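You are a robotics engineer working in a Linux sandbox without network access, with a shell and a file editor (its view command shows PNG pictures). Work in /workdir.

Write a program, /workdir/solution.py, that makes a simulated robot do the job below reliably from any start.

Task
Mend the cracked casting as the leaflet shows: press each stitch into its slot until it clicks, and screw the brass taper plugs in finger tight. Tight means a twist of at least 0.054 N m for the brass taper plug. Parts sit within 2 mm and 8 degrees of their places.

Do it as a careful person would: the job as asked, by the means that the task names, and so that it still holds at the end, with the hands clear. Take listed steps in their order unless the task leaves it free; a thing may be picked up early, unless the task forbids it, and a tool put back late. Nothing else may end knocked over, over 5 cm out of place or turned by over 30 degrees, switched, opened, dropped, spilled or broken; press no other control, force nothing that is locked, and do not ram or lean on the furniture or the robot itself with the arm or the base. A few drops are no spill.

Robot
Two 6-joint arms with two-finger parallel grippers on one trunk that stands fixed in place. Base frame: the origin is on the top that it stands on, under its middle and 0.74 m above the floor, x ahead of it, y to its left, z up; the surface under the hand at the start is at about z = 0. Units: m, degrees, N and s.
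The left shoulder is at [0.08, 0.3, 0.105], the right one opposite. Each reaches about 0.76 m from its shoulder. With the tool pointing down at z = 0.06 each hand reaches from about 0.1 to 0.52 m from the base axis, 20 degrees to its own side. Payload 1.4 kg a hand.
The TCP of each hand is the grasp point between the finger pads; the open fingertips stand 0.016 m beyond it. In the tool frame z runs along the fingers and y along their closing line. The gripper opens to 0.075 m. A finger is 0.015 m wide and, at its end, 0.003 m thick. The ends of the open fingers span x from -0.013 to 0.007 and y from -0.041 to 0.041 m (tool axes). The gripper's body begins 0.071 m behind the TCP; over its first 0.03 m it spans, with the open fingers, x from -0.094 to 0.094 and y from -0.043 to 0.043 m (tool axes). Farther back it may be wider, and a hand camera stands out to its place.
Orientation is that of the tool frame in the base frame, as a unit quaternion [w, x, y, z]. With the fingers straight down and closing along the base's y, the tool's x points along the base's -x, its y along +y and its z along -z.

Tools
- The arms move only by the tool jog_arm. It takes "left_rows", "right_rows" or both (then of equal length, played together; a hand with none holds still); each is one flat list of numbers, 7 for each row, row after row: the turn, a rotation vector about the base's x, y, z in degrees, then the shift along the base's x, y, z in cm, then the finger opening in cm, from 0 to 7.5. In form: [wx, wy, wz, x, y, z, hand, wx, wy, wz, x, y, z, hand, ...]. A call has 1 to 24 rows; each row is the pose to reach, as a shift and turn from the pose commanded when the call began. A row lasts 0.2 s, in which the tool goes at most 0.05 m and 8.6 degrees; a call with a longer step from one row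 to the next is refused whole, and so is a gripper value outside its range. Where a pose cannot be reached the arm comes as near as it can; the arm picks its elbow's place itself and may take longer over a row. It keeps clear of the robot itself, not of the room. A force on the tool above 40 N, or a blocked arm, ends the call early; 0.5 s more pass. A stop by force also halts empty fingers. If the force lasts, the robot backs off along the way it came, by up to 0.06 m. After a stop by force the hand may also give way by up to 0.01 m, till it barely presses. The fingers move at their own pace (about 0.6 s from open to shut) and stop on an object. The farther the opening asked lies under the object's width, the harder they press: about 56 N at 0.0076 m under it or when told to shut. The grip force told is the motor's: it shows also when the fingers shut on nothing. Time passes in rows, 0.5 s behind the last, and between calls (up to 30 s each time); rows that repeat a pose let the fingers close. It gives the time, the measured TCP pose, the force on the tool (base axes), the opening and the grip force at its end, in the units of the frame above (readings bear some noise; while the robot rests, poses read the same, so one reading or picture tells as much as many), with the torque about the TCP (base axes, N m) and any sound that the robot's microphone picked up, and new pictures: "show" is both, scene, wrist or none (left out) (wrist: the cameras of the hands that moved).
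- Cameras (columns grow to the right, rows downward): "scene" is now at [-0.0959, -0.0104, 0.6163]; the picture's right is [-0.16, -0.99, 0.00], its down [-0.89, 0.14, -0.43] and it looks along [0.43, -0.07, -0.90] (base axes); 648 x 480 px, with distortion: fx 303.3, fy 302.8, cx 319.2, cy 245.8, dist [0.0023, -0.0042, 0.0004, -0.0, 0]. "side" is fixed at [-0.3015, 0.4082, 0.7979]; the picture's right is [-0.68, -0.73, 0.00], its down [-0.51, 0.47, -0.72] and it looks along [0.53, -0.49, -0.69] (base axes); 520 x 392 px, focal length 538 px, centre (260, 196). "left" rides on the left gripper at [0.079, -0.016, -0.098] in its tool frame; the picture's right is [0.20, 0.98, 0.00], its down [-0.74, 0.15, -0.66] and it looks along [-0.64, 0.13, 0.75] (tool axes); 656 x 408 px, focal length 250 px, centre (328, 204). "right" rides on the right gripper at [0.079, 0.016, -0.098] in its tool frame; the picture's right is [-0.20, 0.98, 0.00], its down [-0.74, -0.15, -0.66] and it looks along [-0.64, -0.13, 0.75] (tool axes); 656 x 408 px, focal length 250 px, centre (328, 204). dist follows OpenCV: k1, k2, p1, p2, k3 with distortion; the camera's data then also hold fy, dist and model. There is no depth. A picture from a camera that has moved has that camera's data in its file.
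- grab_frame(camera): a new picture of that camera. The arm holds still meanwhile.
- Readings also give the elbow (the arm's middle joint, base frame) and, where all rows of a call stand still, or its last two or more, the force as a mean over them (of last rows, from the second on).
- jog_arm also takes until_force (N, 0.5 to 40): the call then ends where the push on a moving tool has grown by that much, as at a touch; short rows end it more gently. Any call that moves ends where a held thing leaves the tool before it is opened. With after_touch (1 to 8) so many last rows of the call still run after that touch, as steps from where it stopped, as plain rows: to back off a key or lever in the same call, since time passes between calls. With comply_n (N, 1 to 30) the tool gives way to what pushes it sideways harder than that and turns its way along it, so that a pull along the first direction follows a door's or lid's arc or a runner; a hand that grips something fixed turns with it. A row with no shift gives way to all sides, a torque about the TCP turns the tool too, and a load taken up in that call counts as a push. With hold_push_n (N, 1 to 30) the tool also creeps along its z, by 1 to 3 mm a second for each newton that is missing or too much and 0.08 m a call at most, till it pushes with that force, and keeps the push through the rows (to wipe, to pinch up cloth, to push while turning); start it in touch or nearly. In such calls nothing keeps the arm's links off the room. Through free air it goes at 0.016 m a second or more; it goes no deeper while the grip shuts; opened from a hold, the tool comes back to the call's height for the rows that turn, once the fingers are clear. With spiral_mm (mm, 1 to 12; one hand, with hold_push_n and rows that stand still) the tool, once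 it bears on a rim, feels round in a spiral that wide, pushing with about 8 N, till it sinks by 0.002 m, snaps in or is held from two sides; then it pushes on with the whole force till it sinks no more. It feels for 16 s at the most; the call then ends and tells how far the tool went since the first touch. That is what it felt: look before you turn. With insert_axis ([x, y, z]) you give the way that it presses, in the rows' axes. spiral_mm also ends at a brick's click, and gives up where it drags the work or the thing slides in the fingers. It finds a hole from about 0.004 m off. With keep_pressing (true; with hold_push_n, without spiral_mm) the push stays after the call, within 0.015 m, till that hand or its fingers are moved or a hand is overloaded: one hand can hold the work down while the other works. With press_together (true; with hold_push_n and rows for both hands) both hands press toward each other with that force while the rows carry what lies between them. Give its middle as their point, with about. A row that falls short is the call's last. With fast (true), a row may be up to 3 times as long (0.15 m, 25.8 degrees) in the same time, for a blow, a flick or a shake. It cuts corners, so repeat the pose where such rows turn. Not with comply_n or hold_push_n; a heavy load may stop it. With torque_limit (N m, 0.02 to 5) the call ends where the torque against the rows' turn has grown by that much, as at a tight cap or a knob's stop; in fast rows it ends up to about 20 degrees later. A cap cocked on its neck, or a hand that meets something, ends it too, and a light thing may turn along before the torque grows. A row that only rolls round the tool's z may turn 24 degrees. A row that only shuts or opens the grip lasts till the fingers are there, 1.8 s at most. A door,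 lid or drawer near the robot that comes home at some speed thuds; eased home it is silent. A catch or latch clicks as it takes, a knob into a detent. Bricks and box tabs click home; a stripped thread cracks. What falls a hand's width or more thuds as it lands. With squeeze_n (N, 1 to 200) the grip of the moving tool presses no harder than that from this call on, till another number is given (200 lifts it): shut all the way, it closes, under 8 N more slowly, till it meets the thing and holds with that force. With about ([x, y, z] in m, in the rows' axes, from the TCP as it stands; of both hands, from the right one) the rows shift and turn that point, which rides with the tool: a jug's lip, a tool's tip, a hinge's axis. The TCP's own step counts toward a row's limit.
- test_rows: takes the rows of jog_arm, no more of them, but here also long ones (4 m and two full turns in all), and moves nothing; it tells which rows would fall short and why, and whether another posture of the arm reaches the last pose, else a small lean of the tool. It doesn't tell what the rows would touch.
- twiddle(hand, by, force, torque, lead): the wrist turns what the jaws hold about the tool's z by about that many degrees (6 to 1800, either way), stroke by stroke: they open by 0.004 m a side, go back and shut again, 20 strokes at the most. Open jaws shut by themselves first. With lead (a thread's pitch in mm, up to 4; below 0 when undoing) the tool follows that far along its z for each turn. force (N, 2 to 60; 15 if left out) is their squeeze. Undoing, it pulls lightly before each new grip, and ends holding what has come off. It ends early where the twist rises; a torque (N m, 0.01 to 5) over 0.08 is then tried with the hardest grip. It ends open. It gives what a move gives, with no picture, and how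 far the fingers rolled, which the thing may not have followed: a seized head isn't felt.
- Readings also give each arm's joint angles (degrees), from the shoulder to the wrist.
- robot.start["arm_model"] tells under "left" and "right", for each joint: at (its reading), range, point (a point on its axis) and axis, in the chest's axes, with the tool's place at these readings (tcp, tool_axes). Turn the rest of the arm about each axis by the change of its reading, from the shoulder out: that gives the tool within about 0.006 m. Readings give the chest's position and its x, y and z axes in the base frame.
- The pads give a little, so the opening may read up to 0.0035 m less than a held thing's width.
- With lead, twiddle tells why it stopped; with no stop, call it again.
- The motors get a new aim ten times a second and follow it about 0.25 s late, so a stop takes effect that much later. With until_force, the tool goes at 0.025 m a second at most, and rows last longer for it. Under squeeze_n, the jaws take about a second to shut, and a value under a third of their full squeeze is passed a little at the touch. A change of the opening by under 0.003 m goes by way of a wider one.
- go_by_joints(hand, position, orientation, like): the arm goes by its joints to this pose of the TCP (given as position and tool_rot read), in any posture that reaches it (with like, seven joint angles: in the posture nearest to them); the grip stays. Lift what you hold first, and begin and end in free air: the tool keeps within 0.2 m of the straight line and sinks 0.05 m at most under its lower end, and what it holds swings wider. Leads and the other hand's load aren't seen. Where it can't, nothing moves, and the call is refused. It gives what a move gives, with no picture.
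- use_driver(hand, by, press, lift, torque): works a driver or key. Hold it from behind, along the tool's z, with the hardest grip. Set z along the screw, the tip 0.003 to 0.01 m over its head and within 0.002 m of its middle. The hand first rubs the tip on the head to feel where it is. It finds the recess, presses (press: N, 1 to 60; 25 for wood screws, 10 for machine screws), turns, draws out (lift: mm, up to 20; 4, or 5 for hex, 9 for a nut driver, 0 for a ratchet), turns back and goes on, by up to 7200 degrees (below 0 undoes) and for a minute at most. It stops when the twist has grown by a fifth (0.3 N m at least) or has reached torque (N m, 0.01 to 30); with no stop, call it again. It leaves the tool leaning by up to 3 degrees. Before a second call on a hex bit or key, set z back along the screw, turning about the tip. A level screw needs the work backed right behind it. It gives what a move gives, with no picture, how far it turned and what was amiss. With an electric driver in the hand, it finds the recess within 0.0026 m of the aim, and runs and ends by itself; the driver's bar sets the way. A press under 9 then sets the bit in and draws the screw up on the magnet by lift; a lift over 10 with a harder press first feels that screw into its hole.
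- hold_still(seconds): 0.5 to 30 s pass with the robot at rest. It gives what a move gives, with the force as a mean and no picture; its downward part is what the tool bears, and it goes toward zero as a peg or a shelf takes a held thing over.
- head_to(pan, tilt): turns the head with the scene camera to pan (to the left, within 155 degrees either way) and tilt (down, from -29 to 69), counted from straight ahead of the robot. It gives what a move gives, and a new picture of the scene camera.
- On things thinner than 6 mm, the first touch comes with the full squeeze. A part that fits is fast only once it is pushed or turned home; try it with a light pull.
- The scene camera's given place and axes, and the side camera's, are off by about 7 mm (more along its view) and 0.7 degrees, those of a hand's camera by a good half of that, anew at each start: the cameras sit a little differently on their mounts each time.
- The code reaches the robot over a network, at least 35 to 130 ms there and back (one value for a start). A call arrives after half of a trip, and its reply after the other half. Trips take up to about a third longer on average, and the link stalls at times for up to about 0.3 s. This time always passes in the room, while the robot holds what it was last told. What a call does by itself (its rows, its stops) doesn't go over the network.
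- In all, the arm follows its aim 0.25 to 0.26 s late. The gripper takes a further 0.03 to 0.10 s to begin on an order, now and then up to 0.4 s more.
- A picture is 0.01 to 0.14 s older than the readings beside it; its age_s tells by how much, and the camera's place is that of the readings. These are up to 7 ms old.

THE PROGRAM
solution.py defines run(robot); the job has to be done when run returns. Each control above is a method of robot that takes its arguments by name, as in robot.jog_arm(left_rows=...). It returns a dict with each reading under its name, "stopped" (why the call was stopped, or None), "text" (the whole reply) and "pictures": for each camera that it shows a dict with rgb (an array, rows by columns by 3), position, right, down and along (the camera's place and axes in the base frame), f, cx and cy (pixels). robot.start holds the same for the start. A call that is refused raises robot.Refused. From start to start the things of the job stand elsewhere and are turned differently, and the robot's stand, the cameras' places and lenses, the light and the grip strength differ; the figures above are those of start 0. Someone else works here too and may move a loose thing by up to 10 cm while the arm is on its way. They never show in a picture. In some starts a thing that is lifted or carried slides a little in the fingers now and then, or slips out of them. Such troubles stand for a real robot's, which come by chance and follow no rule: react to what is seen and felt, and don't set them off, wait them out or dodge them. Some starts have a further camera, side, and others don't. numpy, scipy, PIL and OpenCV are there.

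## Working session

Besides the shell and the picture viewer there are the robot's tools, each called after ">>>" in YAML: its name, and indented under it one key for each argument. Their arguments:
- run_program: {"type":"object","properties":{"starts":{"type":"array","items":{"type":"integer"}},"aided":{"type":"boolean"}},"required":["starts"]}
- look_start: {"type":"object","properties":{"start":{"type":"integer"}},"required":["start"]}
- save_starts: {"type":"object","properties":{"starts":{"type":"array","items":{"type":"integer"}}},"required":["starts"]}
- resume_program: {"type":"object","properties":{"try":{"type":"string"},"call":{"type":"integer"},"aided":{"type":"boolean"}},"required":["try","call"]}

Start 0 reads:
time_s: 0.0
left_position: [0.3994, 0.2965, 0.1304]
left_tool_rot: [0.004, -0.004, 1.0, -0.004]
left_force: [-1.0, 0.3, -0.3]
left_moment: [-0.03, 0.0, -0.03]
left_finger_gap: 0.075
left_gripper_force: 0.1
left_joint angles: [0.2, 24.8, 0.0, 72.9, 81.8, 89.5, 0.7]
left_elbow: [0.191, 0.299, 0.3449]
right_position: [0.3993, -0.297, 0.1305]
right_tool_rot: [0.004, 0.004, 1.0, 0.003]
right_force: [-0.3, 1.1, -0.2]
right_moment: [0.04, -0.01, 0.02]
right_finger_gap: 0.075
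right_gripper_force: 0.0
right_joint angles: [0.2, 24.8, 0.0, 72.9, 81.9, 89.6, 0.7]
right_elbow: [0.1911, -0.2989, 0.3452]
chest position: [-0.0, 0.0, 0.105]
chest axes: [[1.0, 0.0, 0.0], [0.0, 1.0, 0.0], [0.0, 0.0, 1.0]]
head pan, tilt: [-9.2, 64.4]
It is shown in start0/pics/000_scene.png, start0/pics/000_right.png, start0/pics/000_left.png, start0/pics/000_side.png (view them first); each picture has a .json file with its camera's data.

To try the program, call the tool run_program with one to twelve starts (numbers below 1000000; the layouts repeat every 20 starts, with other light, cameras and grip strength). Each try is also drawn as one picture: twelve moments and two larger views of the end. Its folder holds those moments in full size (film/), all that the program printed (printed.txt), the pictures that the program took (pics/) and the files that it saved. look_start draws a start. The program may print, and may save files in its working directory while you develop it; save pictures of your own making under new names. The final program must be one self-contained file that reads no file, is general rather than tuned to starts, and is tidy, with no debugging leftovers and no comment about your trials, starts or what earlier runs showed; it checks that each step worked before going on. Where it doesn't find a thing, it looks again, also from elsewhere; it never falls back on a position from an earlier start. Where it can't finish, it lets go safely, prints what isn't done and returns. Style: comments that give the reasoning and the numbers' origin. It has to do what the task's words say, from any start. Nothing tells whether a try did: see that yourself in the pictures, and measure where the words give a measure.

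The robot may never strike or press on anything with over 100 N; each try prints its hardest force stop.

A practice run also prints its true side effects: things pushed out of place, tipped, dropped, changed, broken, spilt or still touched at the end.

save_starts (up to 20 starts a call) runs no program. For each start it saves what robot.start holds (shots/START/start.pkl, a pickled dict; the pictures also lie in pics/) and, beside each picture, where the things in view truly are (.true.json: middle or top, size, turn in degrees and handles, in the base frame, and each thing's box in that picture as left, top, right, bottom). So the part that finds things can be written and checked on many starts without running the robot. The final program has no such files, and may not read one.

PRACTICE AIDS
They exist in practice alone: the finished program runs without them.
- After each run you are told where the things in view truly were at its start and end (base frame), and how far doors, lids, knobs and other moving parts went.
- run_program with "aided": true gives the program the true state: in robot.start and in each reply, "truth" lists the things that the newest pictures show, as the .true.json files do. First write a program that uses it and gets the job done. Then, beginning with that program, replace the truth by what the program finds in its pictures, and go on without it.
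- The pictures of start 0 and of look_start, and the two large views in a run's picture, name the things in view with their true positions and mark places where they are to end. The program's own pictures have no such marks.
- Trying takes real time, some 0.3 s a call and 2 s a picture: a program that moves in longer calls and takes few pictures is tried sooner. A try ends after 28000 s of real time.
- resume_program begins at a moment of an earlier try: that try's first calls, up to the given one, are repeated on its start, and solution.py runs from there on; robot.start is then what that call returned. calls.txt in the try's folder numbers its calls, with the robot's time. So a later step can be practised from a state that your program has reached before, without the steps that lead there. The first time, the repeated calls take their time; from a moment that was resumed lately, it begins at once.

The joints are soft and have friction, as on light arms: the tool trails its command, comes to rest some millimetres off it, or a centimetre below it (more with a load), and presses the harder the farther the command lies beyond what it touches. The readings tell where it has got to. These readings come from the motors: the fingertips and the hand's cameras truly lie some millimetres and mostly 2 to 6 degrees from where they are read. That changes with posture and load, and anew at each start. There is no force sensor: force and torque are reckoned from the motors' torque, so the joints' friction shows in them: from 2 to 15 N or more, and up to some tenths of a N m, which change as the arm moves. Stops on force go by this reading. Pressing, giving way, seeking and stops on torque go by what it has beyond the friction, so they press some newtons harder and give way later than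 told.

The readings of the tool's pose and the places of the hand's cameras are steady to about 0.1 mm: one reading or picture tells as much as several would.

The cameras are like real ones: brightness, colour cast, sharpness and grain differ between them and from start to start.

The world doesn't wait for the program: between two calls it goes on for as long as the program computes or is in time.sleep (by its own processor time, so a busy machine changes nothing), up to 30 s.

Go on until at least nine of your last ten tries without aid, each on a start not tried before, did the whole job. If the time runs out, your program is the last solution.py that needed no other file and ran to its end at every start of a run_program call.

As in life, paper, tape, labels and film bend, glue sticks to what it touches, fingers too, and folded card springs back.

```bash
cd /workdir; ls -laR . | head -50; cat start0/pics/*.json; nproc; free -g; python3 -V; python3 -c "import cv2, scipy, numpy; print(cv2.__version__, scipy.__version__, numpy.__version__)"
```

```text
.:
total 16
drwxr-xr-x  4 agent agent 4096 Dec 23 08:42 .
drwxr-xr-x 22 root  root  4096 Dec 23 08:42 ..
drwxr-xr-x  2 agent agent 4096 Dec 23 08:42 pics
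drwxr-xr-x  3 agent agent 4096 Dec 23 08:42 start0

./pics:
total 8
drwxr-xr-x 2 agent agent 4096 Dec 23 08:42 .
drwxr-xr-x 4 agent agent 4096 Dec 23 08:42 ..

./start0:
total 12
drwxr-xr-x 3 agent agent 4096 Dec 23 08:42 .
drwxr-xr-x 4 agent agent 4096 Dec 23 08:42 ..
drwxr-xr-x 2 agent agent 4096 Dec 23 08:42 pics

./start0/pics:
total 1328
drwxr-xr-x 2 agent agent   4096 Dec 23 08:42 .
drwxr-xr-x 3 agent agent   4096 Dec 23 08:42 ..
-rw-r--r-- 1 agent agent    199 Jan  1  1970 000_left.json
-rw-r--r-- 1 agent agent 283654 Jan  1  1970 000_left.png
-rw-r--r-- 1 agent agent    198 Jan  1  1970 000_right.json
-rw-r--r-- 1 agent agent 290922 Jan  1  1970 000_right.png
-rw-r--r-- 1 agent agent    277 Jan  1  1970 000_scene.json
-rw-r--r-- 1 agent agent 425952 Jan  1  1970 000_scene.png
-rw-r--r-- 1 agent agent    199 Jan  1  1970 000_side.json
-rw-r--r-- 1 agent agent 323709 Jan  1  1970 000_side.png
{"position": [0.3211, 0.2813, 0.2277], "right": [-0.2101, 0.9777, -0.0091], "down": [0.7325, 0.1636, 0.6607], "along": [0.6475, 0.1322, -0.7505], "f": 249.6, "cx": 328.0, "cy": 204.0, "age_s": 0.018}{"position": [0.3202, -0.2805, 0.2287], "right": [0.2112, 0.9774, 0.0088], "down": [0.7329, -0.1643, 0.6603], "along": [0.6468, -0.133, -0.751], "f": 249.6, "cx": 328.0, "cy": 204.0, "age_s": 0.019}{"position": [-0.0959, -0.0104, 0.6163], "right": [-0.1595, -0.9872, 0.0], "down": [-0.8902, 0.1438, -0.4322], "along": [0.4267, -0.0689, -0.9018], "f": 303.3, "cx": 319.2, "cy": 245.8, "fy": 302.8, "dist": [0.0023, -0.0042, 0.0004, -0.0, 0], "model": "radial", "age_s": 0.037}{"position": [-0.3015, 0.4082, 0.7979], "right": [-0.6786, -0.7345, 0.0], "down": [-0.5067, 0.4682, -0.7239], "along": [0.5317, -0.4913, -0.6899], "f": 538.5, "cx": 260.0, "cy": 196.0, "age_s": 0.04}2
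               total        used        free      shared  buff/cache   available
Mem:               3           0           3           0           0           3
Swap:              0           0           0
Python 3.13.15
4.12.0 1.16.1 2.3.5
```

View /workdir/start0/pics/000_scene.png

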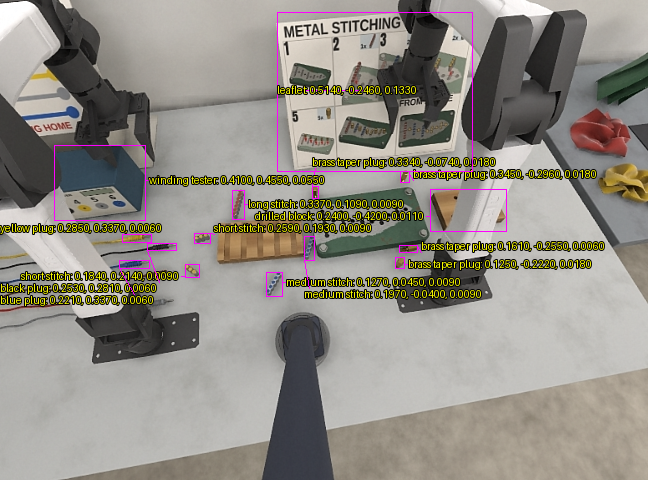

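View /workdir/start0/pics/000_right.png

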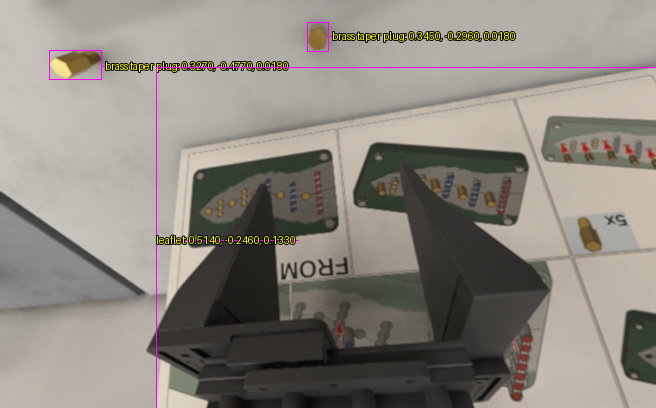

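View /workdir/start0/pics/000_left.png

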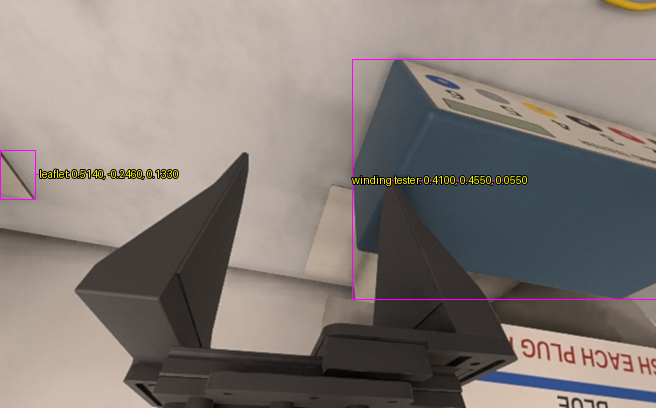

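View /workdir/start0/pics/000_side.png

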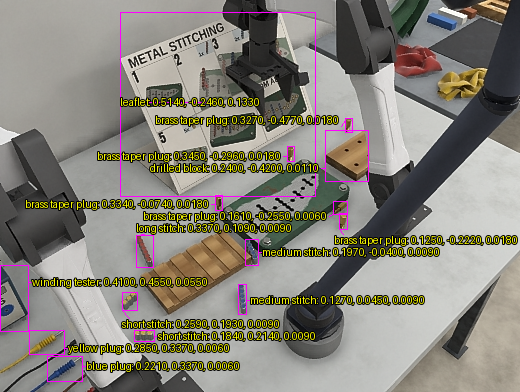

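>>> save_starts:
  starts: [0,1,2,3,4,5,6,7,8,9,10,11,12,13,14,15,16,17,18,19]

```text
shots/0: start.pkl, pics/000_scene.true.json, pics/000_right.true.json, pics/000_left.true.json, pics/000_side.true.json
shots/1: start.pkl, pics/000_scene.true.json, pics/000_right.true.json, pics/000_left.true.json, pics/000_side.true.json
shots/2: start.pkl, pics/000_scene.true.json, pics/000_right.true.json, pics/000_left.true.json, pics/000_side.true.json
shots/3: start.pkl, pics/000_scene.true.json, pics/000_right.true.json, pics/000_left.true.json, pics/000_side.true.json
shots/4: start.pkl, pics/000_scene.true.json, pics/000_right.true.json, pics/000_left.true.json, pics/000_side.true.json
shots/5: start.pkl, pics/000_scene.true.json, pics/000_right.true.json, pics/000_left.true.json, pics/000_side.true.json
shots/6: start.pkl, pics/000_scene.true.json, pics/000_right.true.json, pics/000_left.true.json, pics/000_side.true.json
shots/7: start.pkl, pics/000_scene.true.json, pics/000_right.true.json, pics/000_left.true.json, pics/000_side.true.json
shots/8: start.pkl, pics/000_scene.true.json, pics/000_right.true.json, pics/000_left.true.json, pics/000_side.true.json
shots/9: start.pkl, pics/000_scene.true.json, pics/000_right.true.json, pics/000_left.true.json, pics/000_side.true.json
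shots/10: start.pkl, pics/000_scene.true.json, pics/000_right.true.json, pics/000_left.true.json, pics/000_side.true.json
shots/11: start.pkl, pics/000_scene.true.json, pics/000_right.true.json, pics/000_left.true.json, pics/000_side.true.json
shots/12: start.pkl, pics/000_scene.true.json, pics/000_right.true.json, pics/000_left.true.json, pics/000_side.true.json
shots/13: start.pkl, pics/000_scene.true.json, pics/000_right.true.json, pics/000_left.true.json, pics/000_side.true.json
shots/14: start.pkl, pics/000_scene.true.json, pics/000_right.true.json, pics/000_left.true.json, pics/000_side.true.json
shots/15: start.pkl, pics/000_scene.true.json, pics/000_right.true.json, pics/000_left.true.json, pics/000_side.true.json
shots/16: start.pkl, pics/000_scene.true.json, pics/000_right.true.json, pics/000_left.true.json, pics/000_side.true.json
shots/17: start.pkl, pics/000_scene.true.json, pics/000_right.true.json, pics/000_left.true.json, pics/000_side.true.json
shots/18: start.pkl, pics/000_scene.true.json, pics/000_right.true.json, pics/000_left.true.json, pics/000_side.true.json
shots/19: start.pkl, pics/000_scene.true.json, pics/000_right.true.json, pics/000_left.true.json, pics/000_side.true.json
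```

```bash
cd /workdir; ls -R shots/0 shots/1; cat shots/0/pics/000_scene.true.json; echo; python3 -c "
import pickle
s=pickle.load(open('shots/0/start.pkl','rb'))
for k,v in s.items():
    if k=='pictures':
        for c,p in v.items(): print(c,{a:(b.shape if hasattr(b,'shape') and a=='rgb' else b) for a,b in p.items()})
    else: print(k,repr(v))
"; pip list 2>/dev/null
```

```text
shots/0:
pics
start.pkl

shots/0/pics:
000_left.json
000_left.png
000_left.true.json
000_right.json
000_right.png
000_right.true.json
000_scene.json
000_scene.png
000_scene.true.json
000_side.json
000_side.png
000_side.true.json

shots/1:
pics
start.pkl

shots/1/pics:
000_left.json
000_left.png
000_left.true.json
000_right.json
000_right.png
000_right.true.json
000_scene.json
000_scene.png
000_scene.true.json
000_side.json
000_side.png
000_side.true.json
{"time_s": 0.0, "things": [{"name": "long stitch", "centre": [0.337, 0.109, 0.009], "size": [0.01, 0.073, 0.017], "yaw": 74.0, "tilt": 0, "foot_top_z": [0.0, 0.017], "box": [232, 190, 244, 219]}, {"name": "brass taper plug", "centre": [0.334, -0.074, 0.018], "size": [0.012, 0.014, 0.036], "yaw": -69.0, "tilt": 0, "foot_top_z": [0.0, 0.036], "box": [312, 186, 318, 198]}, {"name": "medium stitch", "centre": [0.127, 0.045, 0.009], "size": [0.01, 0.052, 0.017], "yaw": 54.0, "tilt": 0, "foot_top_z": [0.0, 0.017], "box": [266, 272, 282, 296]}, {"name": "brass taper plug", "centre": [0.345, -0.296, 0.018], "size": [0.012, 0.014, 0.036], "yaw": 179.0, "tilt": 0, "foot_top_z": [0.0, 0.036], "box": [400, 171, 409, 182]}, {"name": "medium stitch", "centre": [0.197, -0.04, 0.009], "size": [0.01, 0.052, 0.017], "yaw": -113.0, "tilt": 0, "foot_top_z": [0.0, 0.017], "box": [304, 236, 314, 260]}, {"name": "brass taper plug", "centre": [0.327, -0.477, 0.018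], "size": [0.012, 0.014, 0.036], "yaw": 16.0, "tilt": 0, "foot_top_z": [0.0, 0.036]}, {"name": "short stitch", "centre": [0.259, 0.193, 0.009], "size": [0.01, 0.031, 0.017], "yaw": -168.0, "tilt": 0, "foot_top_z": [0.0, 0.017], "box": [194, 233, 210, 243]}, {"name": "brass taper plug", "centre": [0.161, -0.255, 0.006], "size": [0.012, 0.014, 0.036], "yaw": 3.0, "tilt": 90, "foot_top_z": [-0.003, 0.015], "box": [399, 245, 417, 252]}, {"name": "short stitch", "centre": [0.184, 0.214, 0.009], "size": [0.01, 0.031, 0.017], "yaw": -42.0, "tilt": 0, "foot_top_z": [0.0, 0.017], "box": [185, 264, 199, 277]}, {"name": "brass taper plug", "centre": [0.125, -0.222, 0.018], "size": [0.012, 0.014, 0.036], "yaw": -97.0, "tilt": 0, "foot_top_z": [0.0, 0.036], "box": [395, 257, 404, 268]}, {"name": "leaflet", "centre": [0.514, -0.246, 0.133], "size": [0.42, 0.193, 0.265], "yaw": -91.0, "tilt": 0, "foot_top_z": [0.0, 0.265], "box": [277, 12, 472, 171]}, {"name": "yellow plug", "centre": [0.285, 0.337, 0.006], "size": [0.012, 0.012, 0.062], "yaw": 179.0, "tilt": 90, "foot_top_z": [0.0, 0.012], "box": [122, 234, 151, 242]}, {"name": "winding tester", "centre": [0.41, 0.455, 0.055], "size": [0.24, 0.11, 0.11], "yaw": -90.0, "tilt": 0, "foot_top_z": [0.0, 0.11], "box": [54, 145, 145, 220]}, {"name": "black plug", "centre": [0.253, 0.281, 0.006], "size": [0.012, 0.012, 0.062], "yaw": 179.0, "tilt": 90, "foot_top_z": [0.0, 0.012], "box": [147, 243, 176, 250]}, {"name": "blue plug", "centre": [0.221, 0.337, 0.006], "size": [0.012, 0.012, 0.062], "yaw": 179.0, "tilt": 90, "foot_top_z": [0.0, 0.012], "box": [119, 260, 149, 268]}, {"name": "drilled block", "centre": [0.24, -0.42, 0.011], "size": [0.14, 0.092, 0.022], "yaw": -90.0, "tilt": 0, "foot_top_z": [0.0, 0.022], "box": [430, 189, 506, 231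]}]}
stopped None
text 'time_s: 0.0\nleft_position: [0.3994, 0.2965, 0.1304]\nleft_tool_rot: [0.004, -0.004, 1.0, -0.004]\nleft_force: [-1.0, 0.3, -0.3]\nleft_moment: [-0.03, 0.0, -0.03]\nleft_finger_gap: 0.075\nleft_gripper_force: 0.1\nleft_joint angles: [0.2, 24.8, 0.0, 72.9, 81.8, 89.5, 0.7]\nleft_elbow: [0.191, 0.299, 0.3449]\nright_position: [0.3993, -0.297, 0.1305]\nright_tool_rot: [0.004, 0.004, 1.0, 0.003]\nright_force: [-0.3, 1.1, -0.2]\nright_moment: [0.04, -0.01, 0.02]\nright_finger_gap: 0.075\nright_gripper_force: 0.0\nright_joint angles: [0.2, 24.8, 0.0, 72.9, 81.9, 89.6, 0.7]\nright_elbow: [0.1911, -0.2989, 0.3452]\nchest position: [-0.0, 0.0, 0.105]\nchest axes: [[1.0, 0.0, 0.0], [0.0, 1.0, 0.0], [0.0, 0.0, 1.0]]\nhead pan, tilt: [-9.2, 64.4]'
time_s 0.0
left_position [0.3994, 0.2965, 0.1304]
left_tool_rot [0.004, -0.004, 1.0, -0.004]
left_force [-1.0, 0.3, -0.3]
left_moment [-0.03, 0.0, -0.03]
left_finger_gap 0.075
left_gripper_force 0.1
left_joint angles [0.2, 24.8, 0.0, 72.9, 81.8, 89.5, 0.7]
left_elbow [0.191, 0.299, 0.3449]
right_position [0.3993, -0.297, 0.1305]
right_tool_rot [0.004, 0.004, 1.0, 0.003]
right_force [-0.3, 1.1, -0.2]
right_moment [0.04, -0.01, 0.02]
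right_finger_gap 0.075
right_gripper_force 0.0
right_joint angles [0.2, 24.8, 0.0, 72.9, 81.9, 89.6, 0.7]
right_elbow [0.1911, -0.2989, 0.3452]
chest position [-0.0, 0.0, 0.105]
chest axes [[1.0, 0.0, 0.0], [0.0, 1.0, 0.0], [0.0, 0.0, 1.0]]
head pan, tilt [-9.2, 64.4]
scene {'position': array([-0.0959, -0.0104,  0.6163]), 'right': array([-0.1595, -0.9872,  0.    ]), 'down': array([-0.8902,  0.1438, -0.4322]), 'along': array([ 0.4267, -0.0689, -0.9018]), 'f': 303.3, 'cx': 319.2, 'cy': 245.8, 'fy': 302.8, 'dist': array([ 0.0023, -0.0042,  0.0004, -0.    ,  0.    ]), 'model': 'radial', 'age_s': 0.037, 'rgb': (480, 648, 3)}
right {'position': array([ 0.3202, -0.2805,  0.2287]), 'right': array([0.2112, 0.9774, 0.0088]), 'down': array([ 0.7329, -0.1643,  0.6603]), 'along': array([ 0.6468, -0.133 , -0.751 ]), 'f': 249.6, 'cx': 328.0, 'cy': 204.0, 'age_s': 0.019, 'rgb': (408, 656, 3)}
left {'position': array([0.3211, 0.2813, 0.2277]), 'right': array([-0.2101,  0.9777, -0.0091]), 'down': array([0.7325, 0.1636, 0.6607]), 'along': array([ 0.6475,  0.1322, -0.7505]), 'f': 249.6, 'cx': 328.0, 'cy': 204.0, 'age_s': 0.018, 'rgb': (408, 656, 3)}
side {'position': array([-0.3015,  0.4082,  0.7979]), 'right': array([-0.6786, -0.7345,  0.    ]), 'down': array([-0.5067,  0.4682, -0.7239]), 'along': array([ 0.5317, -0.4913, -0.6899]), 'f': 538.5, 'cx': 260.0, 'cy': 196.0, 'age_s': 0.04, 'rgb': (392, 520, 3)}
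arm_model {'left': {'at': [0.23, 24.81, 0.0, 72.94, 81.85, 89.5, 0.68], 'range': [[-148.0, 173.0], [-88.0, 118.0], [0.0, 0.0], [2.0, 175.0], [-88.0, 88.0], [2.0, 178.0], [-118.0, 118.0]], 'point': [[0.06, 0.3, -0.0409], [0.08, 0.2999, 0.0], [0.08, 0.2999, 0.0], [0.1908, 0.2994, 0.2397], [0.4416, 0.2984, 0.2661], [0.4816, 0.2983, 0.1924], [0.4424, 0.2981, 0.1568]], 'axis': [[0.0, 0.0, -1.0], [0.0041, 1.0, 0.0], [0.0, 0.0, 0.0], [0.0041, 1.0, 0.0], [0.0041, 1.0, 0.0], [1.0, -0.0041, 0.0072], [-0.0071, 0.0088, 0.9999]], 'slides': [False, False, False, False, False, False, False], 'tcp': [0.3993, 0.2966, 0.0255], 'tool_axes': [[-0.9999, -0.0077, -0.0071], [-0.0077, 0.9999, -0.0088], [0.0071, -0.0088, -0.9999]]}, 'right': {'at': [0.24, 24.85, 0.0, 72.88, 81.91, 89.65, 0.71], 'range': [[-148.0, 173.0], [-88.0, 118.0], [0.0, 0.0], [2.0, 175.0], [-88.0, 88.0], [2.0, 178.0], [-118.0, 118.0]], 'point': [[0.06, -0.3, -0.0409], [0.08, -0.2999, 0.0], [0.08, -0.2999, 0.0], [0.1909, -0.2994, 0.2396], [0.4418, -0.2984, 0.2661], [0.4817, -0.2983, 0.1924], [0.4424, -0.2982, 0.1568]], 'axis': [[0.0, 0.0, 1.0], [-0.0041, 1.0, 0.0], [0.0, 0.0, 0.0], [-0.0041, 1.0, 0.0], [-0.0041, 1.0, 0.0], [-1.0, -0.0041, -0.0062], [0.0062, 0.0062, -1.0]], 'slides': [False, False, False, False, False, False, False], 'tcp': [0.3993, -0.297, 0.0255], 'tool_axes': [[-0.9999, 0.0082, -0.0061], [0.0082, 0.9999, 0.0063], [0.0062, 0.0062, -1.0]]}}
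```

```bash
cd /workdir; mkdir -p v; python3 -c "
import cv2,pickle,numpy as np,json
ims=[]
for i in range(20):
    s=pickle.load(open(f'shots/{i}/start.pkl','rb'))
    im=s['pictures']['scene']['rgb'][:,:,::-1].copy()
    cv2.putText(im,str(i),(10,460),0,1,(0,0,255),2)
    ims.append(im)
    print(i,list(s['pictures']),s['head pan, tilt'],s['pictures']['scene']['position'],s['pictures']['scene']['f'],s['pictures']['left']['f'],s['left_position'],s['right_position'])
for k in range(0,20,6):
    g=ims[k:k+6]
    while len(g)<6: g.append(g[0]*0)
    cv2.imwrite(f'v/m{k}.png',np.vstack([np.hstack(g[:3]),np.hstack(g[3:])]))
cv2.imwrite('v/s0.png',cv2.resize(ims[0][0:340,150:540],None,fx=4,fy=4,interpolation=cv2.INTER_CUBIC))
"; python3 -m pip list 2>/dev/null; which gcc g++ cc
```

```text
0 ['scene', 'right', 'left', 'side'] [-9.2, 64.4] [-0.0959 -0.0104  0.6163] 303.3 249.6 [0.3994, 0.2965, 0.1304] [0.3993, -0.297, 0.1305]
1 ['scene', 'right', 'left', 'side'] [-26.0, 58.7] [-0.0949 -0.0316  0.6231] 329.2 249.6 [0.3996, 0.2963, 0.1301] [0.3995, -0.2969, 0.1304]
2 ['scene', 'right', 'left', 'side'] [-24.3, 55.2] [-0.0902 -0.0314  0.6277] 269.8 249.6 [0.3997, 0.2959, 0.1357] [0.3992, -0.297, 0.1308]
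3 ['scene', 'right', 'left', 'side'] [-9.9, 61.5] [-0.0923 -0.0119  0.6196] 297.2 249.6 [0.3995, 0.2969, 0.1162] [0.3995, -0.2971, 0.1308]
4 ['scene', 'right', 'left', 'side'] [-23.4, 54.4] [-0.0889 -0.0307  0.6287] 345.3 249.6 [0.3995, 0.2966, 0.1307] [0.3997, -0.2972, 0.1306]
5 ['scene', 'right', 'left', 'side'] [-20.8, 66.5] [-0.102  -0.022   0.6139] 319.8 249.6 [0.3994, 0.2962, 0.1301] [0.3995, -0.2975, 0.1309]
6 ['scene', 'right', 'left', 'side'] [-11.7, 56.8] [-0.0869 -0.0151  0.6255] 347.0 249.6 [0.4001, 0.2965, 0.1301] [0.3991, -0.2967, 0.1303]
7 ['scene', 'right', 'left', 'side'] [-8.1, 50.7] [-0.0793 -0.0115  0.6339] 285.1 249.6 [0.397, 0.2967, 0.1309] [0.2468, -0.4847, 0.1299]
8 ['scene', 'right', 'left', 'side'] [-17.0, 60.0] [-0.0923 -0.0207  0.6215] 292.5 249.6 [0.3996, 0.2965, 0.1304] [0.3993, -0.2965, 0.1305]
9 ['scene', 'right', 'left', 'side'] [-30.1, 49.5] [-0.0883 -0.0414  0.6355] 263.7 249.6 [0.3987, 0.296, 0.1303] [0.3991, -0.2968, 0.1308]
10 ['scene', 'right', 'left', 'side'] [-20.2, 61.9] [-0.096  -0.0236  0.6191] 337.1 249.6 [0.399, 0.2965, 0.1302] [0.2308, -0.4942, 0.1307]
11 ['scene', 'right', 'left', 'side'] [-12.4, 54.3] [-0.0843 -0.0167  0.6289] 311.9 249.6 [0.3992, 0.2963, 0.1308] [0.3993, -0.2965, 0.1307]
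12 ['scene', 'right', 'left', 'side'] [-2.6, 61.7] [-0.0915 -0.0031  0.6194] 255.1 249.6 [0.3991, 0.2965, 0.1384] [0.3995, -0.2968, 0.1307]
13 ['scene', 'right', 'left', 'side'] [-19.4, 49.3] [-0.0818 -0.0276  0.6359] 258.6 249.6 [0.3992, 0.2965, 0.1301] [0.3991, -0.297, 0.1307]
14 ['scene', 'right', 'left', 'side'] [-14.1, 62.2] [-0.0941 -0.0165  0.6188] 289.9 249.6 [0.3997, 0.2963, 0.1305] [0.3995, -0.2967, 0.1308]
15 ['scene', 'right', 'left', 'side'] [-23.6, 66.7] [-0.1034 -0.0247  0.6137] 284.4 249.6 [0.3996, 0.2968, 0.1296] [0.3994, -0.2966, 0.1306]
16 ['scene', 'right', 'left', 'side'] [-18.6, 56.8] [-0.0893 -0.0239  0.6255] 318.5 249.6 [0.3994, 0.2963, 0.1383] [0.3996, -0.2967, 0.1304]
17 ['scene', 'right', 'left', 'side'] [-34.5, 61.8] [-0.1035 -0.0388  0.6193] 339.3 249.6 [0.3995, 0.2965, 0.1302] [0.1764, -0.5296, 0.1308]
18 ['scene', 'right', 'left', 'side'] [-17.1, 56.5] [-0.0883 -0.022   0.6259] 297.1 249.6 [0.3998, 0.2969, 0.1304] [0.3999, -0.2968, 0.1307]
19 ['scene', 'right', 'left', 'side'] [-29.9, 58.2] [-0.0967 -0.0363  0.6237] 317.3 249.6 [0.3996, 0.296, 0.1301] [0.4, -0.2966, 0.1307]which: no gcc in (/usr/local/sbin:/usr/local/bin:/usr/sbin:/usr/bin:/sbin:/bin)
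which: no g++ in (/usr/local/sbin:/usr/local/bin:/usr/sbin:/usr/bin:/sbin:/bin)
which: no cc in (/usr/local/sbin:/usr/local/bin:/usr/sbin:/usr/bin:/sbin:/bin)
```

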